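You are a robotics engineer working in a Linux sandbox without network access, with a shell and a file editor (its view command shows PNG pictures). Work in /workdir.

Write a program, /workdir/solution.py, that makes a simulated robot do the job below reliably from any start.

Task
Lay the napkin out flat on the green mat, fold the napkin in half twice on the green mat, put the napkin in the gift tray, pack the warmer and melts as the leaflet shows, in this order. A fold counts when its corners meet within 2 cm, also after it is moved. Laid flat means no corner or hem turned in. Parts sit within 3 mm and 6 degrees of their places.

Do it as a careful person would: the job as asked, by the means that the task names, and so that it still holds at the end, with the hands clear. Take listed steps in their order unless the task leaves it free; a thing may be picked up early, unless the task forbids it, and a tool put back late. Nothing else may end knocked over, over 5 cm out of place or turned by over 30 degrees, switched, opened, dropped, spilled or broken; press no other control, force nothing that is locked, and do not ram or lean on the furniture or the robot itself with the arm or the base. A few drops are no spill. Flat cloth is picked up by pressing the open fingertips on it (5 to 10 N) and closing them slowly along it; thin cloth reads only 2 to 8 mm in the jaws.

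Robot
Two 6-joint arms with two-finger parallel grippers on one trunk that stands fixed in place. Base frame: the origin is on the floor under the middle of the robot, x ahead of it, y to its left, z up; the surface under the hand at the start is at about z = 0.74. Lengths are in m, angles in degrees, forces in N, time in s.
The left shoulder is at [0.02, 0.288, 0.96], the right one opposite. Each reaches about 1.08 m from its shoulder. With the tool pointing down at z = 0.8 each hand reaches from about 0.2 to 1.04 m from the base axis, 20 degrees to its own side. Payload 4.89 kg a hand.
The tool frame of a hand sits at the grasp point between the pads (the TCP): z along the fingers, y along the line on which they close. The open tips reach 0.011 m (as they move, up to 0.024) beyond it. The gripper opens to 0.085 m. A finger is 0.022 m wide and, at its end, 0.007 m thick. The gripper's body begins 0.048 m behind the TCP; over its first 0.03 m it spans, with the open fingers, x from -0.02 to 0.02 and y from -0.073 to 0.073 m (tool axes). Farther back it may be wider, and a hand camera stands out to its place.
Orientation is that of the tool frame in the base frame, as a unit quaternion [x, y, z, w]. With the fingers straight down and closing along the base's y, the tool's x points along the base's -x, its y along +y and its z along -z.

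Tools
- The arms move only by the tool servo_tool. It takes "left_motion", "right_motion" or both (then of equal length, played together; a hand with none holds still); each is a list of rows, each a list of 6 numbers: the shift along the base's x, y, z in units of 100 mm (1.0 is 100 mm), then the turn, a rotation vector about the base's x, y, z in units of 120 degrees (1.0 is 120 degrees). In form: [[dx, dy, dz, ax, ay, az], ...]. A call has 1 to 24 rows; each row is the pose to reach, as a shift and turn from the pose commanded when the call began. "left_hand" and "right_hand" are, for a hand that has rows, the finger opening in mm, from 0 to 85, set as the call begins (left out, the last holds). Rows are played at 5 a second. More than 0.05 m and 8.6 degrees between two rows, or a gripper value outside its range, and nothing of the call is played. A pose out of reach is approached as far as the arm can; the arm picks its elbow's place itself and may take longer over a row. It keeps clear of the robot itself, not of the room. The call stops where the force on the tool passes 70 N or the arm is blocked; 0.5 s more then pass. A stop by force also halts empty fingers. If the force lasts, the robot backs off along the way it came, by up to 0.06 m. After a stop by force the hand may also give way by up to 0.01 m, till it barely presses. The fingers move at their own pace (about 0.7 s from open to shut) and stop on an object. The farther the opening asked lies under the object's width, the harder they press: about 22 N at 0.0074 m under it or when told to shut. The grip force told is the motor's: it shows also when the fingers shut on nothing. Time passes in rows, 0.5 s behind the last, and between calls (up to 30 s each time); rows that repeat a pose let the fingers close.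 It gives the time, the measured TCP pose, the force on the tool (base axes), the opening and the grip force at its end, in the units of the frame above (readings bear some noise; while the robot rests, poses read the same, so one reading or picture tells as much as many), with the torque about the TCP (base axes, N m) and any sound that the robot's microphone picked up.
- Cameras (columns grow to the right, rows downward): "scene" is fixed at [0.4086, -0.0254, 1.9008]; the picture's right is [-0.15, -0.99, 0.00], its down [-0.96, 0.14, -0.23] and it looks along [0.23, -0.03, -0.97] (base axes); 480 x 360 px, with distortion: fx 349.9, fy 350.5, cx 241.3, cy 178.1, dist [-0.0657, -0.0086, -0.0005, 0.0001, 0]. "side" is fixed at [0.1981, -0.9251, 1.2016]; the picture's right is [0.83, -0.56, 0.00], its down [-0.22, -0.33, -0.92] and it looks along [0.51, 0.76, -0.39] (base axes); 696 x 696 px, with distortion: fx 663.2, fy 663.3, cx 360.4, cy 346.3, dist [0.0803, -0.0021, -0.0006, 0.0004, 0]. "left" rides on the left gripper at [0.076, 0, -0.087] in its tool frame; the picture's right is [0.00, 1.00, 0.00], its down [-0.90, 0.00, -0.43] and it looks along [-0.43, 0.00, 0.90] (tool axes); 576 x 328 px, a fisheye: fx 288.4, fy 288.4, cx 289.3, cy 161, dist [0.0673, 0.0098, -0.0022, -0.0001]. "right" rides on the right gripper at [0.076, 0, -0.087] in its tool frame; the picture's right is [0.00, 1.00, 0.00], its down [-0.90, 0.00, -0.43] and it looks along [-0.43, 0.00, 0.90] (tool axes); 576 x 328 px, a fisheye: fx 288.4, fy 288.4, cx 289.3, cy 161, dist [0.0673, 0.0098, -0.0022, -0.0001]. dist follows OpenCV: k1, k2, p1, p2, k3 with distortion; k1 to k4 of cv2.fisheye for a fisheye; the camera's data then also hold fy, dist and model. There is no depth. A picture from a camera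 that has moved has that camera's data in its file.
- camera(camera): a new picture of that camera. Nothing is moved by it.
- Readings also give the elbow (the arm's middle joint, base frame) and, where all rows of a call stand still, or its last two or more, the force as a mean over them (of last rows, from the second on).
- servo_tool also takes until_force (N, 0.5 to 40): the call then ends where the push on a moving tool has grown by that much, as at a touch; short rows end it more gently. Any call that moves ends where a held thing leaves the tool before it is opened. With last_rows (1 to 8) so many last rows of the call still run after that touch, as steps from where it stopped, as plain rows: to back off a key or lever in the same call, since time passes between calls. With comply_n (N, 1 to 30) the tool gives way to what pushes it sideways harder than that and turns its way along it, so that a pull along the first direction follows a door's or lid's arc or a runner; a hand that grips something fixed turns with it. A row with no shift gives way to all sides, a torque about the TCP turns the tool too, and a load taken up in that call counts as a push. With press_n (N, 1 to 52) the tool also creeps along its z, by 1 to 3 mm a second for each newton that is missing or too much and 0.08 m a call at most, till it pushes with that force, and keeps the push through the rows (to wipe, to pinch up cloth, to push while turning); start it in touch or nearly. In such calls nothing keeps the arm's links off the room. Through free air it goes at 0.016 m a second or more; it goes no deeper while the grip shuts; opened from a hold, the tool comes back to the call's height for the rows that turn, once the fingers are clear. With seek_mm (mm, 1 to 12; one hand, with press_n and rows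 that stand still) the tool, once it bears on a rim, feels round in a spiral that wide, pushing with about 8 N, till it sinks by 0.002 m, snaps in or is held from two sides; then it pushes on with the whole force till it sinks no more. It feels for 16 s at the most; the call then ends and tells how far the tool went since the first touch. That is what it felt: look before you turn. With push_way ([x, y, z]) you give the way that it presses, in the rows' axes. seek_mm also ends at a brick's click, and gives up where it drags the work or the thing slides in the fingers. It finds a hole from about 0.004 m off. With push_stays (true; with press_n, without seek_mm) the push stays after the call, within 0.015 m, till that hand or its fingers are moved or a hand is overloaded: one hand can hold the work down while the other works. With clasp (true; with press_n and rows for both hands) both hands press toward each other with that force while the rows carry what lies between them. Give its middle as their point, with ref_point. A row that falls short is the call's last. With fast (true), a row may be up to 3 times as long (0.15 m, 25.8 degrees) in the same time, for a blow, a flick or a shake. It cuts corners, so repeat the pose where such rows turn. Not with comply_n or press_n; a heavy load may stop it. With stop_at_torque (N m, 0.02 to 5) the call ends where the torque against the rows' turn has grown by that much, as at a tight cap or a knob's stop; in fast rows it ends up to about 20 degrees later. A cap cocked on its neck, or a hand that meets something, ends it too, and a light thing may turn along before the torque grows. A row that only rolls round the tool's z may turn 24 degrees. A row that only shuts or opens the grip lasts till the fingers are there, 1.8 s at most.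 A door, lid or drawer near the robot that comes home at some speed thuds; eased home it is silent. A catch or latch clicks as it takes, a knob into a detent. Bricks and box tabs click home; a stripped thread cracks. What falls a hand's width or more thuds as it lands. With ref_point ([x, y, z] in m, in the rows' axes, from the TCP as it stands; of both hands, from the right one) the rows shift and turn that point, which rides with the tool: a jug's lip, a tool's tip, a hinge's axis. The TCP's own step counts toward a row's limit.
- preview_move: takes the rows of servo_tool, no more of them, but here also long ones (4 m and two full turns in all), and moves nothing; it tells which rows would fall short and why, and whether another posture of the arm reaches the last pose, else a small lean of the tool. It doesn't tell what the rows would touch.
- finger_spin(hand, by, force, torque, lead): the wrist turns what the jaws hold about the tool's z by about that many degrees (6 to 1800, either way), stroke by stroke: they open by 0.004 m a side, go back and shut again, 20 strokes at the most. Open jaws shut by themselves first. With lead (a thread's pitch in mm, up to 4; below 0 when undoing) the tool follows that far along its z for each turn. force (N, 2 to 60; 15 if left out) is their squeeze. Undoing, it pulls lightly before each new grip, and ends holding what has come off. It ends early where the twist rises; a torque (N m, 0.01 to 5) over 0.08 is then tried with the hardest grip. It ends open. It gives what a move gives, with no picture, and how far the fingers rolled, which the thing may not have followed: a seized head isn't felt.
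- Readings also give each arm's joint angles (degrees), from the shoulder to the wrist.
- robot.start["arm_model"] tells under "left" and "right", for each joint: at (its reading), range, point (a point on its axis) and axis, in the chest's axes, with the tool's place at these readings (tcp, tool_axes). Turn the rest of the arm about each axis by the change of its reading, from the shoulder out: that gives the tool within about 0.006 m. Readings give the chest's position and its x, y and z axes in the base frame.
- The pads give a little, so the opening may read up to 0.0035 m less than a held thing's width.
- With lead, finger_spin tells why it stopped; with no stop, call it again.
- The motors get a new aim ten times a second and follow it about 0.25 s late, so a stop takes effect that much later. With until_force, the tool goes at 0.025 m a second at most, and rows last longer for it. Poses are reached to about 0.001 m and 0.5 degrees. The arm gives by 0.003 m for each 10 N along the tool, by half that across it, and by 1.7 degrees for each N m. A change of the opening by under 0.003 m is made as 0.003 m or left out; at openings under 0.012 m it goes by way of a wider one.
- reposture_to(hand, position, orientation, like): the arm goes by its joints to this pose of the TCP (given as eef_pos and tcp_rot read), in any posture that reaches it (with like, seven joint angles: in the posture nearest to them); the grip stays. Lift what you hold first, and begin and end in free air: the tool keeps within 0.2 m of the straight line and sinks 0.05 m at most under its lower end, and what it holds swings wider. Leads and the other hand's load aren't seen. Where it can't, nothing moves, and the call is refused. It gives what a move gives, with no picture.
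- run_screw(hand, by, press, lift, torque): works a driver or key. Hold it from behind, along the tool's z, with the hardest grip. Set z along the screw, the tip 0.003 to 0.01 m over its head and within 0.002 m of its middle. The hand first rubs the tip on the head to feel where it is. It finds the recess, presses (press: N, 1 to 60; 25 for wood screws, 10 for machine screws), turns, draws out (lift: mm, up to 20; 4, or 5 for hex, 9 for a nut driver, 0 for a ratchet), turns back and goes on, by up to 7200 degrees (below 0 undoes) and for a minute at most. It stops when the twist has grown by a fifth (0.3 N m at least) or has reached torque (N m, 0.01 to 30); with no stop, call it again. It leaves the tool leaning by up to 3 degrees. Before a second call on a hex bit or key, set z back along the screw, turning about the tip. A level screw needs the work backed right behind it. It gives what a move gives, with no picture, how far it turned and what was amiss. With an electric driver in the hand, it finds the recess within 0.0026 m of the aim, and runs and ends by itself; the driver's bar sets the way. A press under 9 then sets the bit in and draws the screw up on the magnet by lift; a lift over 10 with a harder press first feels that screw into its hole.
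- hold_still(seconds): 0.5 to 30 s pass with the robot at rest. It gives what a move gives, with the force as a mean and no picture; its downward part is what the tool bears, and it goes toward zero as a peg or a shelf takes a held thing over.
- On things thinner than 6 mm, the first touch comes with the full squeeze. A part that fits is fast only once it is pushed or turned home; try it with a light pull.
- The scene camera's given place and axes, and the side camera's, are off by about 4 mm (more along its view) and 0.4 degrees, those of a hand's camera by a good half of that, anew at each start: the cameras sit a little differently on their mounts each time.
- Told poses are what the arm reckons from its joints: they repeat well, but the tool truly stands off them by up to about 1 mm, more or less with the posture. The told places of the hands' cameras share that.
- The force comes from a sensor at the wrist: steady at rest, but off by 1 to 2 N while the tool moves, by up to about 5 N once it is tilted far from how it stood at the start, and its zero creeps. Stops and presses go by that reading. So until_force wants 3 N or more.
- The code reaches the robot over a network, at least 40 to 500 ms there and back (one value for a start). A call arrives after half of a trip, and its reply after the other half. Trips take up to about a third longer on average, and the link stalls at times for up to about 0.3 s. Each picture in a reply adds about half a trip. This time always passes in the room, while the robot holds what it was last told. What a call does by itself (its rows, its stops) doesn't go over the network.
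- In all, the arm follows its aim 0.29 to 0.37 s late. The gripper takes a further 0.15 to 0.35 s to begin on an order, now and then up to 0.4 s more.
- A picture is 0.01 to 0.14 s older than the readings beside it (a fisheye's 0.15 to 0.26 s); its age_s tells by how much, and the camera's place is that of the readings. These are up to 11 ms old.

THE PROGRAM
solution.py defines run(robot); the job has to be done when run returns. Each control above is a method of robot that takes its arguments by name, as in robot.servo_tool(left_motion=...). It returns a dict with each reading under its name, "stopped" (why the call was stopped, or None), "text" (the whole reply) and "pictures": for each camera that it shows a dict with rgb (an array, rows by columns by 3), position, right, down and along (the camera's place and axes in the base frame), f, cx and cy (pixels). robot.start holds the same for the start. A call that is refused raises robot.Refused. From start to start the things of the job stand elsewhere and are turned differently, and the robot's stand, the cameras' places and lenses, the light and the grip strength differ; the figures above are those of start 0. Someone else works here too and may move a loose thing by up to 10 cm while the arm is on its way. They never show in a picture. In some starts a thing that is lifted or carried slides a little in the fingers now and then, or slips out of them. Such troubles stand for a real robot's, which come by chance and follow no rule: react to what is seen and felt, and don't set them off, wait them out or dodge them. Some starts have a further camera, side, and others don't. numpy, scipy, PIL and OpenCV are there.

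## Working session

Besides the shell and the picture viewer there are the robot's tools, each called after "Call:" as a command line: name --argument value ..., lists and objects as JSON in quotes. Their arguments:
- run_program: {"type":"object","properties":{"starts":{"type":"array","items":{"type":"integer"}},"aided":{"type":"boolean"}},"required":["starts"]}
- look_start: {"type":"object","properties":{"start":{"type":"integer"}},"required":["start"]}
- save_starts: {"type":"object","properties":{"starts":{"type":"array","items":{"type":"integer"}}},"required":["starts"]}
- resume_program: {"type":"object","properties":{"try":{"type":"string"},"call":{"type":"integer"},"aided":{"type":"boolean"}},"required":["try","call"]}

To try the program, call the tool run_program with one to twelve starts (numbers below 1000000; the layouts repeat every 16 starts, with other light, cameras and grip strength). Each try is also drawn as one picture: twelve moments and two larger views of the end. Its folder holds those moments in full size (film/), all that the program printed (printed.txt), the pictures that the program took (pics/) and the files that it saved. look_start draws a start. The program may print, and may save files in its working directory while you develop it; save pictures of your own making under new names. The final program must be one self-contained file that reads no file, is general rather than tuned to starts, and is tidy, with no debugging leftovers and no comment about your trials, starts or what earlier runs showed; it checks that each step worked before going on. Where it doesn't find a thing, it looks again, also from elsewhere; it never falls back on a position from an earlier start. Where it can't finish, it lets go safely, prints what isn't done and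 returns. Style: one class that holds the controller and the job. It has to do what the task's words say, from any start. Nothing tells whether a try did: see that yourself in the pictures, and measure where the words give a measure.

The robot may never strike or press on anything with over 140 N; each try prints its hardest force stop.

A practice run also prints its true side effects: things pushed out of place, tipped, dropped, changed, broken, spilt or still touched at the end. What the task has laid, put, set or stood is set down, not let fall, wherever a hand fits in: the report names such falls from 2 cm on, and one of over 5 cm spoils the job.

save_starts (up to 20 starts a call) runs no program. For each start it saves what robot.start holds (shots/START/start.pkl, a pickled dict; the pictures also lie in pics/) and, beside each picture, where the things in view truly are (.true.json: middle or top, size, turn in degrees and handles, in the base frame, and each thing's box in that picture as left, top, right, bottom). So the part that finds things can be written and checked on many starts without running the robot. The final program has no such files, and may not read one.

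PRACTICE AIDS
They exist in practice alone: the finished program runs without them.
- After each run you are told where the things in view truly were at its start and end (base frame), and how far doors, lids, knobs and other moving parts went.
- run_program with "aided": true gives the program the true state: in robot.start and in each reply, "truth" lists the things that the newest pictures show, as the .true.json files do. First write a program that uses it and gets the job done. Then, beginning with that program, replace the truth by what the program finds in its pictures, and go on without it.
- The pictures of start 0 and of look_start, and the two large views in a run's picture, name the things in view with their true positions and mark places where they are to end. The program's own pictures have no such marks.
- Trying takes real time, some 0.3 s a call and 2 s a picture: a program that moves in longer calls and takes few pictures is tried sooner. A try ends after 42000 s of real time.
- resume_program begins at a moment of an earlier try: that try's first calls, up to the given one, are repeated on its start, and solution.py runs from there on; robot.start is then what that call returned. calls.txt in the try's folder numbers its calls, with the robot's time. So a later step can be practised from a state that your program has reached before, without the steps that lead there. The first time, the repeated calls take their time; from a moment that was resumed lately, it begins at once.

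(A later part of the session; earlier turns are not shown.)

```bash
cd /workdir && cat src/a_head.py src/b_motion.py src/c_cloth_vision.py
```

```text
"""Spread, fold and pack a napkin, then pack a melt warmer and its wax melts into a gift tray."""
from collections import namedtuple
from functools import partial

import cv2
import numpy as np
from scipy import ndimage, optimize
from scipy.spatial.transform import Rotation

HANDS = ("left", "right")
TABLE = 0.74
SHOULDER_Z = 0.96
ARM_AXIS = {"left": np.array([0.06, 0.42]), "right": np.array([0.06, -0.42])}
WRIST_TURN = 168.0     # how far a hand turns either way from the plane of its arm
TIP = 0.023            # how far nearly shut fingertips reach beyond the TCP
MAT = 0.44
NAPKIN = 0.335
INSET = 0.027          # how far from its tip a corner is pinched
NAPKIN_TIME = 1800.0   # the clock time after which the napkin is given up
CELL = 0.0015          # metres per pixel in top views of the mat


def unit(degrees):
    return np.array([np.cos(np.radians(degrees)), np.sin(np.radians(degrees))])


def heading(v):
    return float(np.degrees(np.arctan2(v[1], v[0])))


def wrap(degrees, period=360.0):
    return (degrees + period / 2) % period - period / 2


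def norm(v):
    return np.linalg.norm(v, axis=-1)


def disc(radius):
    size = 2 * int(round(radius)) + 1
    return cv2.getStructuringElement(cv2.MORPH_ELLIPSE, (size, size))


def project(pic, points):
    """Pixels at which a picture shows points of the base frame."""
    d = np.asarray(points, float) - pic["position"]
    x, y, z = d @ pic["right"], d @ pic["down"], d @ pic["along"]
    k = pic.get("dist", np.zeros(5))
    if pic.get("model") == "fisheye":
        r = np.maximum(np.hypot(x, y), 1e-9)
        t = np.arctan2(r, z)
        s = t * np.polyval([k[3], k[2], k[1], k[0], 1.0], t * t) / r
        u, v = x * s, y * s
    else:
        a, b = x / np.maximum(z, 1e-3), y / np.maximum(z, 1e-3)
        r2 = np.minimum(a * a + b * b, 1.5)
        s = np.polyval([k[4], k[1], k[0], 1.0], r2)
        u = a * s + 2 * k[2] * a * b + k[3] * (r2 + 2 * a * a)
        v = b * s + k[2] * (r2 + 2 * b * b) + 2 * k[3] * a * b
    return np.stack([u * pic["f"] + pic["cx"], v * pic.get("fy", pic["f"]) + pic["cy"]], -1)


def grid(centre, half_x, half_y, cell):
    """The x and y of every pixel of a top view; rows run along x, columns along y."""
    xs = centre[0] + np.arange(-round(half_x / cell), round(half_x / cell) + 1) * cell
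    ys = centre[1] + np.arange(-round(half_y / cell), round(half_y / cell) + 1) * cell
    return np.stack(np.meshgrid(xs, ys, indexing="ij"), -1)


def top_view(pic, xy, z):
    """The picture's colours on the level z, and which of them the camera really sees."""
    uv = project(pic, np.concatenate([xy, np.full(xy.shape[:-1] + (1,), z)], -1)).astype(np.float32)
    seen = cv2.remap(pic["free"], uv[..., 0], uv[..., 1], cv2.INTER_LINEAR) == 255
    rgb = cv2.remap(np.ascontiguousarray(pic["rgb"]), uv[..., 0], uv[..., 1], cv2.INTER_LINEAR)
    return rgb.astype(np.float32), seen


def tints(rgb):
    """Red over green and green over blue, as logarithms: they hardly change with shade."""
    logs = np.log(rgb + 8.0)
    return logs[..., 0] - logs[..., 1], logs[..., 1] - logs[..., 2]


def largest(mask, weight=None):
    labels, count = ndimage.label(mask)
    if not count:
        return np.zeros(mask.shape, bool)
    sizes = ndimage.sum(mask if weight is None else weight, labels, np.arange(1, count + 1))
    return labels == 1 + np.argmax(sizes)


class GiftPacker:
    """The controller and the job.

    A pose is [x, y, z, yaw, lean x, lean y]. Yaw is the heading of the hand: its camera trails
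    and its jaws close across it. Lean is the level way in which the fingers point, in degrees.
    """

    def __init__(self, robot):
        self.robot = robot
        self.now = robot.start
        self.mat = None
        self.twist = {}
        self.tips_tried = []
        self.hems_tried = []
        self.camera_errors = {}
        self.tray = None
        self.loose = {}
        self.packed = []

    # ------------------------------------------------------------------ motion

    @staticmethod
    def attitude(pose):
        lean = Rotation.from_rotvec([pose[5], -pose[4], 0.0], degrees=True)
        return lean * Rotation.from_euler("yz", [180.0, pose[3]], degrees=True)

    @staticmethod
    def facing(hand, xy):
        """The heading of the arm's plane when the hand is over xy."""
        out = xy - ARM_AXIS[hand]
        offset = np.degrees(np.arcsin(min(0.134 / norm(out), 1.0)))
        return heading(out) + (offset if hand == "left" else -offset)

    def pose(self, hand):
        place, turn = np.array(self.now[hand + "_eef_pos"]), Rotation.from_quat(self.now[hand + "_tcp_rot"])
        along = turn.apply([0.0, 0.0, 1.0])
        lean = along[:2] / max(norm(along[:2]), 1e-9) * np.degrees(np.arccos(np.clip(-along[2], -1, 1)))
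        upright = Rotation.from_rotvec([-lean[1], lean[0], 0.0], degrees=True) * turn
        facing = self.facing(hand, place[:2])
        return np.array([*place, facing + wrap(heading(upright.apply([-1.0, 0.0, 0.0])) - facing), *lean])

    def width(self, hand):
        return self.now[hand + "_width"]

    def reaches(self, hand, pose):
        along = self.attitude(pose).apply([0.0, 0.0, 1.0])
        wrist = np.asarray(pose[:3]) - 0.242 * along
        out = wrist[:2] - ARM_AXIS[hand]
        pitch = np.arctan2(along[:2] @ out / norm(out), -along[2])
        radius = np.sqrt(max(out @ out - 0.134 ** 2, 0.0))
        return np.hypot(radius - 0.1 * np.cos(pitch), wrist[2] - 0.1 * np.sin(pitch) - SHOULDER_Z) < 0.802

    def placed(self, xy, z, yaw, lean, ahead=0.0):
        """The pose that puts the point `ahead` of the TCP at xy and z."""
        pose = np.array([*xy, z, yaw, *lean])
        pose[:3] -= self.attitude(pose).apply([0.0, 0.0, ahead])
        return pose

    def aim(self, hand, xy, z, yaw=0.0, lean=(0.0, 0.0), ahead=0.0):
        """Like placed, but where the arm would fall short the hand leans outward as needed."""
        facing, out = self.facing(hand, xy), unit(heading(xy - ARM_AXIS[hand]))
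        yaw = np.clip(yaw, facing - WRIST_TURN, facing + WRIST_TURN)
        for more in range(0, 62, 2):
            pose = self.placed(xy, z, yaw, np.asarray(lean) + more * out, ahead)
            if self.reaches(hand, pose):
                break
        return pose

    def raised(self, hand, z):
        pose = self.pose(hand)
        return self.aim(hand, pose[:2], max(z, pose[2]), pose[3], pose[4:])

    def call(self, name, **arguments):
        self.now = getattr(self.robot, name)(**arguments)
        return self.now["stopped"]

    def go(self, paths, speed=0.24, grip=None, **options):
        """Take the hands through lists of poses together. Returns why the move stopped, or None."""
        paths = {hand: [self.pose(hand), *np.atleast_2d(path)] for hand, path in paths.items()}
        count = max(len(path) for path in paths.values())
        paths = {hand: np.array(path + path[-1:] * (count - len(path))) for hand, path in paths.items()}
        spans = np.full(count - 1, 1e-3)
        for path in paths.values():
            turns = Rotation.concatenate([self.attitude(pose) for pose in path])
            steps = np.diff(path, axis=0)
            angles = np.maximum(np.degrees((turns[1:] * turns[:-1].inv()).magnitude()), norm(steps[:, 3:]))
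            spans = np.maximum(spans, np.maximum(norm(steps[:, :3]) / speed, angles / 40.0))
        knots = np.concatenate([[0.0], np.cumsum(spans)])
        pace = np.ones(int(np.ceil(knots[-1] / 0.2)) + (knots[-1] > 0.3))
        pace[[0, -1]] = 0.5
        times = np.cumsum(pace) / pace.sum() * knots[-1]
        poses = {hand: np.array([np.interp(times, knots, column) for column in path.T]).T
                 for hand, path in paths.items()}
        origin = {hand: path[0] for hand, path in paths.items()}
        for part in np.array_split(np.arange(len(times)), -(-len(times) // 24)):
            arguments = dict(options)
            for hand in paths:
                back = self.attitude(origin[hand]).inv()
                arguments[hand + "_motion"] = [
                    [*((pose[:3] - origin[hand][:3]) * 10).tolist(),
                     *((self.attitude(pose) * back).as_rotvec(degrees=True) / 120).tolist()]
                    for pose in poses[hand][part]]
                if grip and hand in grip:
                    arguments[hand + "_hand"] = float(grip[hand])
                origin[hand] = poses[hand][part[-1]]
            if self.call("servo_tool", **arguments):
                return self.now["stopped"]
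        return None

    def stay(self, hands, rows=1, grip=None, **options):
        """Rows that stand still: to open, shut or press."""
        for hand in hands:
            options[hand + "_motion"] = [[0.0] * 6] * rows
            if grip is not None:
                options[hand + "_hand"] = float(grip)
        return self.call("servo_tool", **options)

    def look(self, camera):
        return self.unmasked(camera, self.robot.camera(camera=camera)["pictures"][camera])

    def unmasked(self, camera, pic):
        """The picture with "free" added: the pixels that the camera's own fingers do not cover."""
        free = np.full(pic["rgb"].shape[:2], 255, np.uint8)
        if camera in HANDS:
            pose, half = self.pose(camera), self.width(camera) / 2
            tip = 0.027 - 0.014 * (half / 0.0425) ** 3
            for side in (-1, 1):
                for x, ys, zs in ((0.013, (-0.003, 0.011), (-0.03, tip)), (0.018, (0.0, 0.018), (-0.04, tip - 0.022)),
                                  (0.022, (-0.006, 0.034), (-0.06, tip - 0.036))):
                    box = [(sx * x, side * (half + y), z) for sx in (-1, 1) for y in ys for z in zs]
                    pixels = project(pic, pose[:3] + self.attitude(pose).apply(box))
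                    cv2.fillConvexPoly(free, cv2.convexHull(pixels.astype(np.int32)), 0)
        lab = cv2.cvtColor(np.asarray(pic["rgb"], np.float32) / 255, cv2.COLOR_RGB2Lab) * np.float32([0.7, 1, 1])
        pic = dict(pic, free=free, lab=cv2.GaussianBlur(lab, (0, 0), 0.7))
        return nudged(pic, self.camera_errors[camera]) if camera in self.camera_errors else pic

    # ------------------------------------------------------------------ seeing the mat and the napkin

    @staticmethod
    def spot_mat(pics):
        """The middle of the green square, from pictures that may each show only part of it."""
        cell = 0.004
        xy = grid((0.7, 0.1), 0.55, 0.7, cell)
        votes = np.zeros(xy.shape[:2], np.float32)
        for pic in pics:
            rgb, seen = top_view(pic, xy, TABLE)
            red, yellow = tints(cv2.GaussianBlur(rgb, (0, 0), 1.0))
            green = seen & (red < -0.1) & (yellow > 0.22)
            votes += cv2.morphologyEx(green.astype(np.uint8), cv2.MORPH_OPEN, disc(2))
        side = int(round(MAT / cell)) | 1
        inside = cv2.boxFilter(np.minimum(votes, 1.0), -1, (side, side), borderType=cv2.BORDER_CONSTANT)
        if inside.max() < 0.3:
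            return None
        return xy[inside > inside.max() - 0.002].mean(0)

    @staticmethod
    def napkin_mask(pic, xy, z):
        """Where the level z shows the napkin's terracotta, with the stripes between."""
        rgb, seen = top_view(pic, xy, z)
        rgb = cv2.GaussianBlur(rgb, (0, 0), 0.8)
        red, yellow = tints(rgb)
        strong = seen & (red > 0.4) & (red > 0.75 * yellow) & (rgb[..., 0] > 45)
        return cv2.morphologyEx(strong.astype(np.uint8), cv2.MORPH_CLOSE, disc(5)) > 0

    def see_cloth(self, pic):
        """The napkin as seen from above: its mask, its area and its outline."""
        xy = grid(self.mat + (0.07, 0.08), 0.30, 0.31, CELL)
        rgb, seen = top_view(pic, xy, TABLE + 0.003)
        rgb = cv2.GaussianBlur(rgb, (0, 0), 0.8)
        red, yellow = tints(rgb)
        on_mat = seen & (np.abs(xy - self.mat).max(-1) < MAT / 2 - 0.007)
        green = on_mat & (red < -0.08)
        if green.sum() < 500:
            return None
        mat_red, mat_light = np.median(red[green]), np.median(rgb[..., 1][green])
        strong = seen & (red > 0.4) & (red > 0.75 * yellow) & (rgb[..., 0] > 0.3 * mat_light)
        pale = on_mat & (red > 0.2 * mat_red) & ((rgb[..., 0] > 0.95 * mat_light) | (red > 0.25))
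        strong = cv2.morphologyEx(strong.astype(np.uint8), cv2.MORPH_CLOSE, disc(5)) > 0
        mask = cv2.morphologyEx((strong | pale).astype(np.uint8), cv2.MORPH_OPEN, disc(1)) > 0
        labels, count = ndimage.label(mask)
        sizes = ndimage.sum(strong & on_mat, labels, np.arange(count + 1)) * CELL ** 2
        mask = ndimage.binary_fill_holes(mask & (sizes > 0.0003)[labels])
        rim = mask & ~ndimage.binary_erosion(mask) & ndimage.binary_erosion(seen, iterations=3)
        if rim.sum() < 20:
            return None
        return {"xy": xy, "rgb": rgb, "mask": mask, "area": mask.sum() * CELL ** 2, "outline": xy[rim]}

    @staticmethod
    def inward_at(cloth, point, radius=0.045):
        """The way from a point of the outline into the napkin, and how much of a disc there it fills."""
        near = cloth["xy"][cloth["mask"]] - point
        near = near[norm(near) < radius]
        if not len(near):
            return 0.0, 0.0
        return heading(near.mean(0)), len(near) * CELL ** 2 / (np.pi * radius ** 2)

    @staticmethod
    def edges_round(outline, tip, inward, nearest, farthest):
        """The angle between the two edges at some distance from a tip, and the point where they would meet."""
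        ring = outline[(norm(outline - tip) > nearest) & (norm(outline - tip) < farthest)]
        across = (ring - tip) @ unit(inward + 90)
        edges = []
        for points in (ring[across > 0], ring[across <= 0]):
            if len(points) < 8:
                return 0.0, tip
            middle = points.mean(0)
            way = np.linalg.svd(points - middle, full_matrices=False)[2][0]
            edges.append((middle, way * np.sign(way @ (middle - tip))))
        (first, one), (second, other) = edges
        angle = abs(wrap(heading(one) - heading(other)))
        if not 30 < angle < 150:
            return angle, tip
        return angle, first + one * np.linalg.solve(np.column_stack([one, -other]), second - first)[0]

    def corner_near(self, cloth, place, inward, within):
        """The tip of the outline near a place, and how far it is from being a plain square corner."""
        outline = cloth["outline"]
        near = outline[norm(outline - place) < within]
        if len(near) < 8:
            return None
        tip = near[np.argmin(near @ unit(inward))]
        angle = self.edges_round(outline, tip, inward, 0.008, 0.04)[0]
        wide, apex = self.edges_round(outline, tip, inward, 0.04, 0.11)
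        cut = (tip - apex) @ unit(inward)
        flaw = max((angle - 90) / 24, (90 - angle) / 42, abs(wide - 90) / 16, cut / 0.011, norm(tip - apex) / 0.018)
        return {"tip": tip, "inward": inward, "angle": angle, "wide": wide, "gap": cut, "flaw": flaw, "clean": flaw < 1}

    @staticmethod
    def square_corner(cloth, tip, ways):
        """Where two edges meet that run along ways from about a tip. None if they are not seen."""
        if cloth is None:
            return None
        for within in (0.025, 0.012):
            local = (cloth["outline"] - tip) @ ways.T
            edges = [local[(np.abs(local[:, 1 - k] - 0.026) < 0.016) & (np.abs(local[:, k]) < within), k] for k in (0, 1)]
            if min(map(len, edges)) < 8:
                return None
            tip = tip + [np.median(edge) for edge in edges] @ ways
        return tip

    def corners(self, cloth):
        """The four corners of a napkin that lies roughly square, counterclockwise from the near left one."""
        turn = wrap(cv2.minAreaRect(cloth["outline"].astype(np.float32) * 1000)[2], 90)
        return [self.corner_near(cloth, self.mat, inward, 1.0) for inward in turn - 45 + 90 * np.arange(4)]

    def measure(self, cloth):
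        """The lengths of the four sides, and how far the outline strays from them."""
        tips = np.array([corner["tip"] for corner in self.corners(cloth)])
        sides = np.roll(tips, -1, 0) - tips
        inside = np.min([(cloth["outline"] - tip) @ unit(heading(side) + 90) for tip, side in zip(tips, sides)], 0)
        return norm(sides), np.abs(inside).max()

    def is_flat(self, cloth):
        corners, (sides, stray) = self.corners(cloth), self.measure(cloth)
        return (all(corner["clean"] and np.abs(corner["tip"] - self.mat).max() < MAT / 2 for corner in corners)
                and sides.min() > NAPKIN - 0.027 and stray < 0.017 and cloth["area"] > 0.91 * NAPKIN ** 2)

    def is_folded(self, cloth, times):
        sides, stray = self.measure(cloth)
        wanted = NAPKIN / 2 * np.array([1, 2, 1, 2] if times == 1 else [1, 1, 1, 1])
        return np.abs(sides - wanted).max() < 0.03 and stray < 0.025
```

```bash
cd /workdir && cat src/d_cloth.py
```

```text
    # ------------------------------------------------------------------ handling the napkin

    def on_mat(self, x, y):
        return self.mat + (x, y)

    def park(self, hand):
        return self.aim(hand, self.on_mat(-0.12, 0.27) if hand == "left" else self.on_mat(-0.17, -0.44), 1.0)

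    def survey(self):
        """Look down on the whole mat with the left hand, the right one out of the way."""
        self.go({"left": [self.raised("left", 0.86), self.aim("left", self.on_mat(-0.11, 0.02), 1.17)],
                 "right": [self.raised("right", 0.86), self.park("right")]}, grip=dict.fromkeys(HANDS, 85))
        return self.see_cloth(self.look("left"))

    def right_view(self):
        """Look at the near half of the mat with the right hand, while the left one holds the napkin."""
        self.go({"right": [self.raised("right", 0.86), self.aim("right", self.on_mat(-0.19, -0.12), 1.02, 30)]},
                grip={"right": 85})
        return self.see_cloth(self.look("right"))

    def fingers(self, hand, xy, up, yaw, lean=(0.0, 0.0), opening=0.0):
        """The pose with the fingertips over xy and their lowest corner `up` above the mat."""
        pose = self.aim(hand, xy, TABLE + up, yaw, lean, finger_reach(opening))
        return pose + np.abs(self.attitude(pose).as_matrix()[2, :2]) @ (0.011, opening / 2 + 0.007) * UP

    def pinch_pose(self, hand, xy, up, yaw):
        """Fingertips level over xy; to reach, the hand leans along its heading and turns outward."""
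        out = heading(xy - ARM_AXIS[hand])
        for share in np.linspace(0.0, 1.0, 10):
            way = yaw + share * wrap(out - yaw, 180)
            for slant in np.arange(0, 14 + 20 * share, 2) * np.sign(unit(way) @ unit(out)):
                pose = self.placed(xy, TABLE + up + 0.011 * abs(np.sin(np.radians(slant))), way, slant * unit(way), TIP)
                if self.reaches(hand, pose + 0.07 * UP):
                    return pose
        return pose

    def awkward(self, hand, xy, inward):
        """From 0 up: how badly a hand gets at a place, for its reach and for the leaflet."""
        pose = self.pinch_pose(hand, xy, 0.0, inward)
        by_leaflet = xy[0] > self.mat[0] + 0.17 and xy[1] < self.mat[1] - 0.1
        return abs(wrap(pose[3] - inward, 180)) / 30 + norm(pose[4:]) / 40 + 2 * by_leaflet

    def hover(self, spots, turn=0.0):
        """Open the jaws over spots of the napkin. spots: hand -> (xy, way in which the cloth will leave).

        turn is how far the hands will have to turn afterwards.
        """
        poses = {}
        for hand, (xy, inward) in spots.items():
            facing = self.facing(hand, xy)
            options = [facing + wrap(inward + flip - facing) for flip in (0, 180)]
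            yaw = min(options, key=lambda yaw: max(abs(yaw - facing), abs(yaw + turn - facing), 160))
            poses[hand] = [self.raised(hand, 0.85), self.pinch_pose(hand, xy, 0.075, yaw)]
        return not self.go(poses, grip=dict.fromkeys(spots, 38))

    def nip(self, spots):
        """From hovering, press the open fingertips on the spots and shut them. Returns the hands that got nothing."""
        yaws = {hand: self.pose(hand)[3] + wrap(inward - self.pose(hand)[3], 180) for hand, (_, inward) in spots.items()}
        self.go({hand: self.pinch_pose(hand, xy, 0.005, yaws[hand]) for hand, (xy, _) in spots.items()}, speed=0.15)
        self.bear_down(spots, 6)
        if self.TWO_STEP:
            self.stay(spots, grip=13, press_n=6)
            self.stay(spots, grip=0)
        else:
            self.stay(spots, grip=0, press_n=6)
        for hand, (_, inward) in spots.items():
            self.twist[hand] = inward - self.pose(hand)[3]
        return self.empty(spots)

    def pinch(self, targets, inset, turn=0.0, corner=True):
        """Pinch the napkin up at points of its outline. targets: hand -> (point, way into the napkin)."""
        for deeper in (0.0, 0.008):
            spots = {hand: (point + inset * unit(inward), inward) for hand, (point, inward) in targets.items()}
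            if not self.hover(spots, turn):
                return False
            for hand, (point, inward) in targets.items():
                cloth = self.see_cloth(self.look(hand))
                near = np.zeros((0, 2)) if cloth is None else cloth["outline"][norm(cloth["outline"] - point) < 0.028]
                if len(near) < 8:
                    return False
                point = near[np.argmin(near @ unit(inward) if corner else norm(near - point))]
                spots[hand] = (point + (inset + deeper) * unit(inward), inward)
            targets = {hand: targets[hand] for hand in self.nip(spots)}
            if not targets:
                return True
            self.let_go(targets)
        return False

    def bear_down(self, hands, force):
        for _ in range(4):
            self.stay(hands, 3, press_n=force)
            if all(self.now[hand + "_ft_force"][2] > 0.7 * force for hand in hands):
                break

    def holds(self, hand, force=1.5):
        return 0.0003 < self.width(hand) < 0.018 and self.now[hand + "_grasp_force"] > force

    def empty(self, hands):
        return [hand for hand in hands if not self.holds(hand, 2.6)]

    def holding(self, hand, xy, up, inward):
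        """A pose with the fingertips `up` over xy and the held cloth leaving them along inward."""
        now = self.pose(hand)[3]
        return self.aim(hand, xy, TABLE + up, now + wrap(inward - self.twist[hand] - now), ahead=TIP)

    def abreast(self, middle, up, way, span, splay=45):
        """Poses for both hands on one edge of the napkin, which lies square to way."""
        side = 1 if -135 < wrap(way) <= 45 else -1
        return {hand: self.holding(hand, middle + sign * span / 2 * unit(way + 90), up, way - sign * splay)
                for hand, sign in (("left", side), ("right", -side))}

    def carry(self, stations, speed=0.22):
        """Take the napkin through stations; tells whether the hands still hold it."""
        stopped = self.go({hand: [station[hand] for station in stations] for hand in stations[0]}, speed=speed)
        return not stopped and all(self.holds(hand) for hand in stations[0])

    def grip_point(self, hand):
        pose = self.pose(hand)
        return pose[:3] + self.attitude(pose).apply([0.0, 0.0, TIP])

    def grip_middle(self):
        return (self.grip_point("left")[:2] + self.grip_point("right")[:2]) / 2

    def span(self):
        return norm(self.grip_point("left")[:2] - self.grip_point("right")[:2])

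    def tension(self):
        across = unit(heading(self.grip_point("left") - self.grip_point("right")))
        return (np.array(self.now["right_ft_force"]) - self.now["left_ft_force"])[:2] @ across / 2

    def tauten(self, station, span, most, step):
        """Move the hands apart until the cloth between them pulls. station: span -> poses. Returns the span then."""
        while self.tension() < 0.8 and span < most:
            span = min(span + step, most)
            if not self.carry([station(span)]):
                return None
        return span

    def let_go(self, hands, opening=36, flatten=False):
        if flatten:
            self.bear_down(hands, 3)
            self.stay(hands, grip=opening, press_n=3)
        else:
            self.stay(hands, grip=opening)
        self.go({hand: self.raised(hand, 0.85) for hand in hands})

    def abandon(self):
        """Lay whatever is still held down on the mat."""
        lifted = [hand for hand in HANDS if self.holds(hand) and self.pose(hand)[2] > TABLE + 0.08]
        others = [hand for hand in HANDS if hand not in lifted]
        if others:
            self.let_go(others)
        if lifted:
            poses = {hand: self.pose(hand) for hand in lifted}
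            middle = np.mean([pose[:2] for pose in poses.values()], 0)
            if others:
                self.go({others[0]: [self.raised(others[0], 0.9), self.park(others[0])]})
            self.go({hand: [self.raised(hand, TABLE + 0.4)]
                     + [self.aim(hand, pose[:2] - middle + self.on_mat(x, 0.02), TABLE + up, pose[3])
                        for x, up in ((-0.18, 0.4), (0.08, 0.04))] for hand, pose in poses.items()})
            self.let_go(lifted)

    # ------------------------------------------------------------------ spreading the napkin

    def trail(self, cloth, tip):
        """Hang the napkin by a tip in front of the table and draw it back over the edge.

        Its lowest corner is wiped out straight and ends nearest to the robot.
        """
        inward, fill = self.inward_at(cloth, tip)
        facing = self.facing("left", self.mat)
        yaw = facing + wrap(inward - facing)
        turn = min((wrap(-160 - inward) + more for more in (-360, 0, 360)),
                   key=lambda turn: min(max(abs(yaw + flip - facing), abs(yaw + flip + turn - facing), 160)
                                        for flip in (-180, 0, 180)) + abs(turn) / 1000)
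        self.note("tip", cloth, [tip])
        if not self.pinch({"left": (tip, inward)}, 0.027 if fill > 0.2 else 0.034, turn):
            return False
        yaw = self.pose("left")[3]

        def at(xy, up, share=1.0):
            return {"left": self.aim("left", xy, TABLE + up, yaw + share * turn, ahead=TIP)}

        brink = self.on_mat(-0.35, -0.1)
        return (self.carry([at(tip + 0.04 * unit(inward), 0.15, 0.0), at(self.on_mat(-0.1, -0.04), 0.47, 0.0)])
                and self.carry([at(brink, 0.47), at(brink, 0.21)])
                and self.carry([at(self.on_mat(-0.15, -0.08), 0.2), at(self.on_mat(0.11, 0.04), 0.09),
                                at(self.on_mat(0.23, 0.12), 0.015)]))

    def open_up(self, cloth):
        """From any heap to a napkin that lies roughly square."""
        def bluntness(point):
            inward, fill = self.inward_at(cloth, point)
            return fill + 0.1 * self.awkward("left", point, inward) + 0.3 * sum(norm(point - old) < 0.04 for old in self.tips_tried)

        tip = min(cloth["outline"][::4], key=bluntness)
        self.tips_tried.append(tip)
        for _ in range(4):
            if not self.trail(cloth, tip):
                return False
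            cloth, grip = self.right_view(), self.grip_point("left")[:2]
            if cloth is None:
                return False
            tip = cloth["outline"][np.argmax(norm(cloth["outline"] - grip))]
            self.note(f"trail L={norm(tip - grip):.3f}", cloth, [tip])
            if norm(tip - grip) > 0.4:
                break
            self.let_go(["left"])
            self.go({"right": self.park("right")})
        else:
            return False

        ring = cloth["outline"][np.abs(norm(cloth["outline"] - tip) - 0.095) < 0.002]
        hem = ring[np.argmin(ring @ unit(heading(grip - tip) + 90))]
        if not self.pinch({"right": (hem, self.inward_at(cloth, hem, 0.03)[0])}, 0.015, corner=False):
            return False
        span = self.span() - 0.005

        def at(x, up):
            return self.abreast(self.on_mat(x, span / 2 - 0.14), up, 0, span, splay=80)

        if not (self.carry([{hand: self.raised(hand, 0.9) for hand in HANDS}, at(-0.1, 0.31)])
                and self.carry([at(-0.34, 0.31), at(-0.34, 0.19)])
                and self.carry([at(-0.17, 0.18), at(0.07, 0.04), at(0.11, 0.012)])):
            return False
        line = heading(self.grip_point("left") - self.grip_point("right"))
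        self.let_go(["right"])
        cloth, grip = self.right_view(), self.grip_point("left")[:2]
        if cloth is None:
            return False
        tip = cloth["outline"][np.argmax(cloth["outline"] @ unit(line + 90))]
        self.note(f"corner d={norm(tip - grip):.3f}", cloth, [tip])
        return (0.22 < norm(tip - grip) < 0.35 and self.pinch({"right": (tip, self.inward_at(cloth, tip)[0])}, INSET)
                and self.lay(0, min(self.span(), 0.275)))

    def lay(self, way, span):
        """With two neighbouring corners held, hang the napkin and lay it out along x."""
        high = self.on_mat(-0.03, 0.0)
        if not self.carry([{hand: self.raised(hand, 0.86) for hand in HANDS}, self.abreast(high, 0.34, way, span)]):
            return False
        span = self.tauten(lambda wide: self.abreast(high, 0.34, way, wide), span, NAPKIN + 0.003 - 1.41 * INSET, 0.007)
        if span is None:
            return False
        self.note(f"hang span {span:.3f}", side=True)

        def at(x, up):
            return self.abreast(self.on_mat(x, 0.0 if way else 0.02), up, way, span)

        if way:
            laid = (self.carry([at(-0.34, 0.34), at(-0.34, 0.24)])
                    and self.carry([at(-0.15, 0.22), at(0.075, 0.05), at(0.115, 0.008)]))
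        else:
            laid = (self.carry([at(0.17, 0.315)])
                    and self.carry([at(0.15, 0.29), at(0.06, 0.245), at(-0.15, 0.04), at(-0.172, 0.006)]))
        if laid:
            self.let_go(HANDS, 38, flatten=max(norm(self.pose(hand)[4:]) for hand in HANDS) < 6)
        return laid

    @staticmethod
    def hem_targets(corners, first):
        """Which hand takes which end of the hem that runs from the corner `first` to the next one."""
        one, other = corners[first]["tip"], corners[(first + 1) % 4]["tip"]
        way = heading(other - one) + 90
        ends = [(one, way - 45), (other, way + 45)]
        return dict(zip(HANDS, ends[::-1] if first in (1, 2) else ends))

    def spread(self, cloth):
        """One step toward a flat napkin: lay it again by its best hem, or open it up from a tip."""
        corners, (sides, _) = self.corners(cloth), self.measure(cloth)

        def doubt(first):
            targets = self.hem_targets(corners, first).items()
            return (min(corners[first]["flaw"], 2) + min(corners[(first + 1) % 4]["flaw"], 2)
                    + abs(sides[first] - NAPKIN) / 0.02 + 0.7 * self.hems_tried.count(first) + 0.3 * (first > 0)
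                    + sum(self.awkward(hand, point + 0.03 * unit(inward), inward) for hand, (point, inward) in targets))

        first = min(range(4), key=doubt)
        if cloth["area"] > 0.062 and sides[first] > 0.24 and len(self.hems_tried) < (5 if cloth["area"] > 0.09 else 3):
            self.hems_tried.append(first)
            self.w("hem", first, [round(doubt(k), 1) for k in range(4)])
            return (self.pinch(self.hem_targets(corners, first), INSET, 90 * (first % 2))
                    and self.lay(180 * (first in (1, 2)), min(self.span(), 0.29)))
        self.hems_tried = []
        return self.open_up(cloth)

    # ------------------------------------------------------------------ folding and stowing the napkin

    def drape(self, cloth):
        """The first fold: pinch both ends of the middle line, let the halves hang together and draw them down."""
        corners = self.corners(cloth)
        hems = {"left": corners[2:], "right": corners[:2]}

        def spots():
            far, near = (np.mean([corner["tip"] for corner in hems[hand]], 0) + (0.0, 0.0015) for hand in HANDS)
            line = heading(near - far)
            return {"left": (far + 0.02 * unit(line), line), "right": (near - 0.02 * unit(line), line + 180)}

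        if not self.hover(spots()):
            return False
        for hand in HANDS:
            seen = self.see_cloth(self.look(hand))
            hems[hand] = [seen and self.corner_near(seen, corner["tip"], corner["inward"], 0.025) for corner in hems[hand]]
            if not all(hems[hand]):
                return False
        self.note("tips " + str([np.round((k["tip"] - self.mat) * 1000).astype(int).tolist() for h in HANDS for k in hems[h]]))
        if self.nip(spots()):
            return False
        start, span = self.grip_middle(), self.span() + 0.004
        goal = self.on_mat(-0.025, np.interp(self.mat[1], [0.15, 0.25], [-0.1, -0.13]))

        def at(origin, left, up, wide=None):
            return self.abreast(origin + (0.0, left), up, -90, wide or span, splay=90)

        if not self.carry([at(start, 0.0, 0.06, self.span()), at(start, 0.0, 0.19), at(goal, 0.215, 0.19)], 0.15):
            return False
        span = self.tauten(lambda wide: at(goal, 0.215, 0.19, wide), span, span + 0.016, 0.004)
        self.note(f"hang {span}", side=True)
        if span is None or not self.carry([at(goal, 0.205, 0.16), at(goal, 0.135, 0.135), at(goal, 0.09, 0.1),
                                           at(goal, 0.0, 0.011)], 0.14):
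            return False
        self.stay(HANDS, grip=24)
        self.carry([at(goal, -0.04, 0.009), at(goal, -0.045, 0.09)], 0.12)
        return True

    def side_by_side(self, middle, up, line, span, tilt=0.0, opening=0.0):
        """Poses for both hands on a line from left to right, their jaws closing across it and tilted ahead.

        To keep a tilt, a hand that would fall short leans along the line.
        """
        poses = {}
        for hand, side, yaw in (("left", -1, line), ("right", 1, line + 180)):
            for pitch in range(0, 22 if tilt else 1, 2):
                lean = tilt * unit(line + 90) + pitch * unit(yaw)
                poses[hand] = self.fingers(hand, middle + side * span / 2 * unit(line), up, yaw, lean, opening)
                if np.allclose(poses[hand][4:], lean):
                    break
        return poses

    def ends_seen(self, ends, inward):
        """The left and the right end of an edge again, each from the hand that is over it. None if not there."""
        across = unit(heading(ends[1] - ends[0]))
        found = [self.square_corner(self.see_cloth(self.look(hand)), end, np.array([side * across, unit(inward)]))
                 for hand, end, side in zip(HANDS, ends, (1, -1))]
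        self.note("ends " + str([None if f is None else np.round((f - self.mat) * 1000, 1).tolist() for f in [*ends, *found]]))
        return None if any(end is None for end in found) else np.array(found)

    def sweep(self, cloth, deep, tilt):
        """Pin the napkin with one finger of each hand and sweep all layers of its near edge up against that finger.

        Returns where the ends of that edge lay, or None.
        """
        ends, opening = np.array([corner["tip"] for corner in self.corners(cloth)[:2]]), deep + 0.008

        def at(up):
            line = heading(ends[1] - ends[0])
            return self.side_by_side(ends.mean(0) + (deep - opening / 2) * unit(line + 90), up, line,
                                     max(norm(ends[1] - ends[0]) - 0.035, 0.126), tilt, opening)

        if self.go({hand: [self.raised(hand, 0.86), pose] for hand, pose in at(0.05).items()},
                   grip=dict.fromkeys(HANDS, 1000 * opening)):
            return None
        ends = self.ends_seen(ends, heading(ends[1] - ends[0]) + 90)
        if ends is None or self.go(at(0.003), 0.15):
            return None
        self.bear_down(HANDS, 5)
        for before, after in zip([opening, *self.STEPS], [*self.STEPS, 0.004]):
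            row = [*(5 * (before - after) * unit(heading(ends[1] - ends[0]) + 90)).tolist(), 0.0, 0.0, 0.0, 0.0]
            grip = 1000 * after * (after > 0.01)
            self.call("servo_tool", left_motion=[row], right_motion=[row], left_hand=grip, right_hand=grip,
                      **({"press_n": 5} if grip or not self.STEPS else {}))
        empty = self.empty(HANDS)
        self.note(f"swept {self.width('left')} {self.width('right')}", shot=True)
        return None if empty else ends

    def turn_over(self, cloth):
        """The second fold: carry the near end over to the far one and stroke its hems out."""
        far = np.array([corner["tip"] for corner in self.corners(cloth)[:1:-1]])
        near = self.sweep(cloth, 0.036, 3)
        if near is None:
            return False
        start, span, line = self.grip_middle(), self.span(), heading(near[1] - near[0])
        from_left = (start - near[0]) @ unit(line)

        def lifted(ahead, up):
            return self.side_by_side(start + ahead * unit(line + 90), up, line, span)

        def landed(ahead, up, opening=0.0, wider=0.0):
            way = heading(far[1] - far[0])
            middle = far[0] + from_left * unit(way) + (ahead - self.BACK) * unit(way + 90)
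            return self.side_by_side(middle, up, way, span + wider, 0.0, opening)

        if not self.carry([lifted(0.01, 0.025), lifted(0.04, 0.06), lifted(0.09, 0.1)], 0.16):
            return False
        below = self.see_cloth(self.look("left"))
        self.note("lifted", below)
        if below is not None and (((below["outline"] - near[0]) @ unit(line + 90)) < 0.045).sum() > 40:
            self.carry([lifted(0.04, 0.06), lifted(0.01, 0.025), lifted(0.0, 0.008)], 0.16)
            return False
        for stations in ([lifted(0.15, 0.11), landed(-0.05, 0.075)], None):
            if not self.carry(stations or [landed(-0.018, 0.035)], 0.16):
                return False
            again = self.ends_seen(far, heading(far[1] - far[0]) - 90)
            far = far if again is None else again
        if not self.carry([landed(0.0, 0.008)], 0.1):
            return False
        self.go(landed(0.0, 0.008, 0.04), grip=dict.fromkeys(HANDS, 40))
        self.note("opened", shot=True)
        self.carry([landed(ahead, up, 0.04, wider) for ahead, up, wider in self.STROKE], 0.06)
        if self.IRON:
            self.bear_down(HANDS, 3)
        self.note("stroked", shot=True)
        self.carry([landed(0.046, 0.05, 0.04, 0.016)], 0.1)
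        return True

    def stow(self, cloth):
        """Take the folded napkin by its last fold and draw it over the socket block into the tray's bay."""
        ends = self.sweep(cloth, 0.034, 4)
        if ends is None:
            return False
        start, span, line = self.grip_middle(), self.span(), heading(ends[1] - ends[0])
        square = np.degrees(self.tray[5]) - 90

        def lifted(ahead, up, way=line):
            return self.side_by_side(start + (ahead, 0.0), up, way, span)

        def over_bay(ahead, up):
            return self.side_by_side(self.on_tray(BAY + ahead, 0.0), up, square, span)

        if not self.carry([lifted(0.005, 0.025), lifted(0.025, 0.06), lifted(0.07, 0.14, square),
                           lifted(0.08, 0.2, square), over_bay(0.12, 0.2)], 0.16):
            return False
        self.note("hang", side=True, shot=True)
        if not self.carry([over_bay(0.115, 0.17), over_bay(0.06, 0.13), over_bay(-0.01, 0.06), over_bay(-0.06, 0.027)], 0.12):
            return False
        self.let_go(HANDS)
        return True

    def is_stowed(self, widest):
        """Whether the napkin lies within the bay as a square that is no wider than widest."""
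        bay, turn = self.on_tray(BAY, 0.0), np.degrees(self.tray[5])
        self.go({"left": self.park("left"), "right": self.aim("right", bay - (0.02, 0.0), 0.98)}, grip={"right": 85})
        xy = grid(bay, 0.17, 0.17, CELL)
        mask = largest(self.napkin_mask(self.watch(), xy, TABLE + 0.022))
        if mask.sum() * CELL ** 2 < 0.7 * (NAPKIN / 2) ** 2:
            self.note("stowed: not seen")
            return False
        sides = np.array(cv2.minAreaRect(xy[mask].astype(np.float32) * 1000)[1]) / 1000
        farthest = np.abs((xy[mask] - bay) @ np.column_stack([unit(turn), unit(turn + 90)])).max()
        self.note(f"stowed {np.round(sides * 1000)} {farthest:.3f}", side=True)
        return sides.max() < widest and farthest < 0.116

    def fetch(self):
        """Find the napkin where it is off the mat and bring it back."""
        self.go({"left": [self.raised("left", 0.9), self.park("left")]})
        for pic in self.overviews():
            xy = grid(self.on_mat(-0.05, -0.35), 0.24, 0.35, CELL)
            depth = ndimage.distance_transform_edt(self.napkin_mask(pic, xy, TABLE + 0.025)) * CELL
            if depth.max() > 0.025:
                break
        else:
            return False
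        spot = xy.reshape(-1, 2)[np.argmax(depth)]
        self.move(self.raised("right", 0.95), self.pinch_pose("right", spot, 0.08, 0), opening=0.05)
        self.move(self.pinch_pose("right", spot, 0.0, 0), speed=0.025, until_force=4)
        self.bear_down(["right"], 8)
        self.stay(["right"], grip=0, press_n=8)
        if not self.empty(["right"]):
            self.move(self.raised("right", 0.9))
        self.abandon()
        return True
```

```bash
cd /workdir && cat src/g_job.py src/z_dev.py src/x_common.py src/run20.py
```

```text
    # ------------------------------------------------------------------ the job

    def find_mat(self):
        pics = [self.unmasked(camera, self.robot.start["pictures"][camera]) for camera in ("scene", "left")]
        for xy in ((0.55, 0.15), (0.7, 0.35), (0.7, 0.0)):
            self.mat = self.spot_mat(pics)
            if self.mat is not None:
                return True
            pics.append(self.view(np.array(xy), 1.15, 0, "left"))
        return False

    def get_bearings(self):
        """Find the mat and the tray, and learn how both hand cameras sit."""
        if not self.find_mat():
            return False
        self.go({"left": self.park("left")})
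        if not self.find_tray():
            return False
        self.go({"right": [self.raised("right", 0.95), self.aim("right", self.on_mat(-0.2, -0.62), 1.0)]})
        self.fit_sockets("left")
        return True

    def pack_napkin(self):
        """Spread, fold and stow the napkin. Each look at it decides what comes next."""
        folds = None
        while self.now["clock"] < NAPKIN_TIME:
            cloth = self.survey()
            if cloth is None:
                folds = None
                if not self.fetch():
                    return False
                continue
            before, folds = folds, 0 if self.is_flat(cloth) else None
            for times in (1, 2):
                if before in (times - 1, times) and self.is_folded(cloth, times):
                    folds = times
            self.describe(cloth, folds)
            if folds is None:
                done = self.spread(cloth)
            elif folds < 2:
                self.hems_tried = []
                done = self.turn_over(cloth) if folds else self.drape(cloth)
            else:
                done = self.find_tray() and self.stow(cloth)
                if done and self.is_stowed(0.2):
                    return True
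            if not done:
                self.note("abandon", shot=True)
                self.abandon()
        return False

    def clear_hands(self):
        self.go({hand: [self.raised(hand, 0.9), self.park(hand)] for hand in HANDS})

    def work(self):
        steps = {"finding the mat and the tray": self.get_bearings, "the napkin": self.pack_napkin,
                 "finding the sockets": self.find_tray}
        steps.update({"the " + name: partial(self.pack, name) for name in PARTS})
        try:
            for name, step in list(steps.items()):
                if not step():
                    break
                del steps[name]
        except self.robot.Refused as refusal:
            print("The robot refused a move:", refusal)
            self.put_down()
        if self.mat is not None:
            self.clear_hands()
        print("Not done: " + ", ".join(steps) if steps else "The gift tray is packed.")

    def put_down(self):
        """Lower whatever a hand still holds until it touches, and let it go."""
        for hand in HANDS:
            if self.now[hand + "_grasp_force"] > 2:
                pose = self.pose(hand)
                self.go({hand: pose + (TABLE + TIP - pose[2]) * UP}, speed=0.025, until_force=5)
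                self.stay([hand], grip=min(1000 * self.width(hand) + 12, 85))


def run(robot):
    GiftPacker(robot).work()


import time, json, os
class Dev(GiftPacker):
    CAP=5400; STEPS=[]; BACK=0.037; IRON=True
    STROKE=[(0.016,0.01,0.0),(0.024,0.022,0.004),(0.035,0.02,0.01),(0.042,0.013,0.014),(0.046,0.006,0.016)]
    def __init__(self, robot):
        super().__init__(robot); self.t0=time.time(); self.k=0; self.truth=robot.start.get('truth'); self.logf=open('log.txt','w'); self.released=None; self.npic=0
    def w(self,*a): print(f"[{time.time()-self.t0:.0f}s c{self.now['clock']}]",*a,file=self.logf,flush=True)
    def call(self,name,**a):
        if time.time()-self.t0>self.CAP: raise TimeoutError
        r=super().call(name,**a); n=self.now
        self.w('  ',name,{k:(len(v) if k.endswith('motion') else v) for k,v in a.items()},'STOP '+str(r) if r else '',*[f"|{h[0]} {np.round(self.pose(h),4).tolist()[:3]}{np.round(self.pose(h)[3:]).tolist()} F{n[h+'_ft_force']} w{n[h+'_width']} g{n[h+'_grasp_force']}" for h in HANDS if h+'_motion' in a])
        known=('clock','left','right','chest')
        for line in n['text'].split('\n'):
            if not line.startswith(known): self.w('      TEXT',line[:300])
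        return r
    def look(self,camera):
        r=self.robot.camera(camera=camera); self.truth=r.get('truth') or self.truth; self.npic+=1
        self.w('   look',camera,self.npic); self.pic=self.unmasked(camera,r['pictures'][camera])
        with open('truth.txt','a') as f: print(json.dumps({'cam':camera,'n':self.npic,'pos':list(self.pic['position']),'truth':r.get('truth'),'mat':None if self.mat is None else list(self.mat),**{h:[list(self.pose(h)),self.width(h)] for h in HANDS}}),file=f)
        return self.pic
    def shots(self,hands=HANDS):
        for h in hands: self.look(h)
    def true(self,name):
        for t in self.truth or []:
            if t['name']==name and 'top' not in t: return t
    def describe(self,cloth,folds):
        corners,(sides,stray)=self.corners(cloth),self.measure(cloth)
        self.note(f"SEEN {folds} "+" ".join("%.1f"%c["flaw"] for c in corners)+f" {np.round(sides*1000).astype(int)} {stray:.3f}",cloth,[c["tip"] for c in corners])
    def note(self,text,cloth=None,marks=(),side=False,shot=False):
        if shot: self.shots()
        if side:
            try: self.look('side')
            except Exception: pass
        n=self.true('napkin'); self.k+=1
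        self.w(f'N{self.k}',text,'' if cloth is None else f"area {cloth['area']:.4f}",'' if not n else f"TRUE open {n['lies_open']} top {n['top_z']} "+str(np.round((np.array(n['own_corners'])-[*self.mat,TABLE])*1000).astype(int).tolist()))
        if cloth is not None:
            im=cloth['rgb'].astype(np.uint8).copy(); o=cloth['xy'][0,0]
            px=lambda p:(int((p[1]-o[1])/CELL),int((p[0]-o[0])/CELL))
            for p in marks: cv2.circle(im,px(p),7,(0,0,255),2)
            if n:
                for p in n['own_corners']: cv2.circle(im,px(p),3,(0,255,255),-1)
            im=np.ascontiguousarray(im[::-1,::-1][50:,40:]); cv2.putText(im,text[:30],(3,50),0,0.7,(255,255,255),2)
            cv2.imwrite(f'n{self.k:02d}.png',im[...,::-1])
TN={'tealight':'beeswax tealight','warmer':'melt warmer','dish':'warmer dish',**{k+' melt':k+' wax melt' for k in ('red','pink','orange','purple','green')}}
def _report(self,name,what,state,*more):
    t=self.true(TN[name])
    self.w('P',name,what,None if state is None else f"{np.round(state[:3]*1000,1).tolist()} tilt {tilt_of(state):.0f}",*more,'' if not t else f"TRUE {t['centre']} {t['tilt']}"+('' if state is None else f" err {np.round((state[:3]-t['centre'])*1000,1).tolist()}"))
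Dev.report=_report; Dev.OFF={}
def _go(self,paths,speed=0.24,grip=None,**o):
    r=GiftPacker.go(self,paths,speed,grip,**o)
    for h,p in paths.items():
        d=self.pose(h)-np.atleast_2d(p)[-1]
        if not r and (norm(d[:3])>0.004 or norm(d[3:])>2.5): self.w('SHORT',h,np.round(d,3).tolist())
    return r
Dev.go=_go
def start_no(): return int(os.getcwd().split('start')[-1].split('_')[0].split('/')[0]) if 'start' in os.getcwd() else 0

def reach(w): return 0.0245-0.057*(0.9954-np.sqrt(1-(w/114-0.096)**2))
def tn(c,text,cam='scene'):
    c.look(cam); c.note(text)
def tc(c): return np.array(c.true('napkin')['own_corners'])[:,:2]
def pair(c,mid,up,line,span,pitch,lean=(0,0),ahead=TIP,yaws=None):
    """hands on a line that runs from the left hand to the right one"""
    out={}
    for h,s,way,p in (('left',-1,line,pitch[0]),('right',1,line+180,pitch[1])):
        now=c.pose(h)[3] if yaws is None else yaws[h]
        out[h]=c.aim(h,mid+s*span/2*unit(line),TABLE+up+0.011*abs(np.sin(np.radians(p))),now+wrap(way-now,180),p*unit(way)+lean,ahead)
    return out
def shift(c,v,dz=0.0,**k):
    row=[[*(v*10).tolist(),dz*10,0,0,0]]
    return c.call('servo_tool',left_motion=row,right_motion=row,**k)
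def scoop(c,a,b,inward,deep,gap,tilt,pitch,yaws,force=4,steps=1):
    """a, b: points of the fold for left and right; inward: way into the cloth"""
    line=heading(b-a); span=norm(b-a); w=(deep+gap)*1000; u=unit(inward); mid=(a+b)/2+(deep-gap)/2*u
    c.go({h:[c.raised(h,0.84),p] for h,p in pair(c,mid,0.05,line,span,pitch,tilt*u,yaws=yaws).items()},grip=dict.fromkeys(HANDS,w))
    c.go(pair(c,mid,0.005,line,span,pitch,tilt*u),0.15); c.bear_down(HANDS,force); c.shots()
    if steps>1:
        shift(c,u*(w-16)/2000,left_hand=16.0,right_hand=16.0,press_n=force); w=16; c.shots()
    shift(c,u*(w/2000-0.002),left_hand=0.0,right_hand=0.0,press_n=force); c.shots(); c.note('scooped')
def scoop2(c,a,b,inward,deep,gap,tilt,pitch,yaws,force=4,mid_w=36,more=5):
    line=heading(b-a); span=norm(b-a); w=(deep+gap)*1000; u=unit(inward); mid=(a+b)/2+(deep-gap)/2*u
    c.go({h:[c.raised(h,0.84),p] for h,p in pair(c,mid,0.05,line,span,pitch,tilt*u,yaws=yaws).items()},grip=dict.fromkeys(HANDS,w))
    c.go(pair(c,mid,0.004+reach(w)-TIP,line,span,pitch,tilt*u),0.15); c.bear_down(HANDS,force); c.shots()
    shift(c,u*(w-mid_w)/2000,left_hand=float(mid_w),right_hand=float(mid_w),press_n=force); c.shots(); c.note('half')
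    row=[[*(u*(mid_w/2000-0.004)*10).tolist(),0,more*u[1]/120,-more*u[0]/120,0]]
    c.call('servo_tool',left_motion=row,right_motion=row,left_hand=0.0,right_hand=0.0,press_n=force); c.shots(); c.note('scooped')
def gather(c,hands,w,force=3.2,step=4.5):
    c.bear_down(hands,force)
    for o in np.linspace(w,13,int(round((w-13)/step))+1)[1:]: c.stay(hands,grip=o,press_n=force)
    c.stay(hands,grip=0,press_n=force)
def smooth(c,hands,w,way,force=3.2,steps=4):
    """open under press while the inner finger stays put"""
    c.bear_down(hands,force)
    for o in np.linspace(14,w,steps):
        a={}
        for h in hands:
            a[h+'_motion']=[[*(unit(way)*(o/1000-c.width(h))*5).tolist(),0,0,0,0]]; a[h+'_hand']=float(o)
        c.call('servo_tool',press_n=force,**a)
def tipat(c,h,xy,up,way,pitch=0.0,w=0.0):
    now=c.pose(h)[3]
    return c.aim(h,xy,TABLE+up+0.011*abs(np.sin(np.radians(pitch))),now+wrap(way-now,180),pitch*unit(way),reach(w) if w else TIP)
def probe(c,poses):
    a={}
    for h,p in poses.items():
        o=c.pose(h); a[h+'_motion']=[[*((p[:3]-o[:3])*10).tolist(),*((c.attitude(p)*c.attitude(o).inv()).as_rotvec(degrees=True)/120).tolist()]]
    try: return c.robot.preview_move(**a)['text'][:200]
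    except Exception as e: return repr(e)
def plough(c,edges,inward,deep,stack,pitch,yaws,force=5,gap=0.008,step=0.007):
    """edges: hand -> point of the edge"""
    u=unit(inward)
    def geo(h,w,lift):
        th=np.arcsin(min(lift/(w+0.007),0.2)); p=pitch[h]
        return c.aim(h,edges[h]+(deep-w/2)*u,TABLE+(w/2+0.007)*np.sin(th)+0.011*abs(np.sin(np.radians(p))),yaws[h],np.degrees(th)*u+p*unit(yaws[h]),reach(w*1000))
    w0=deep+gap; P={h:geo(h,w0,stack+0.0005) for h in edges}; up=lambda z: np.array([0,0,z,0,0,0])
    if c.go({h:[c.raised(h,0.84),P[h]+up(0.04)] for h in edges},grip=dict.fromkeys(edges,w0*1000)): return False
    c.go({h:P[h]+up(0.002) for h in edges},0.15); c.bear_down(edges,force)
    ws=list(np.linspace(w0,0.013,int(round((w0-0.013)/step))+1)[1:])+[0.004]
    for k,w in enumerate(ws):
        a={}
        for h in edges:
            Q=geo(h,w,stack+0.0005+0.0002*k)
            a[h+'_motion']=[[*((Q[:3]-P[h][:3])*10).tolist(),*((c.attitude(Q)*c.attitude(P[h]).inv()).as_rotvec(degrees=True)/120).tolist()]]; a[h+'_hand']=float(w*1000*(w>0.01)); P[h]=Q
        c.call('servo_tool',press_n=force,**a)
        if k==1: c.look('left'); c.note('half')
    c.shots(); c.note('ploughed')
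    return True
def run(robot):
    c=Dev(robot); c.fits=[]; j=start_no()
    c.TWO_STEP=j%2==1; c.STEPS=[0.033,0.023,0.013] if j//2%2 else []
    if j//4%2: c.STROKE=[(0.015,0.011,0.0),(0.03,0.007,0.01),(0.046,0.006,0.016)]; c.BACK=0.042; c.IRON=False
    c.w('VAR two',c.TWO_STEP,'steps',c.STEPS,'iron',c.IRON)
    try: c.work()
    except TimeoutError: print('cap')
```

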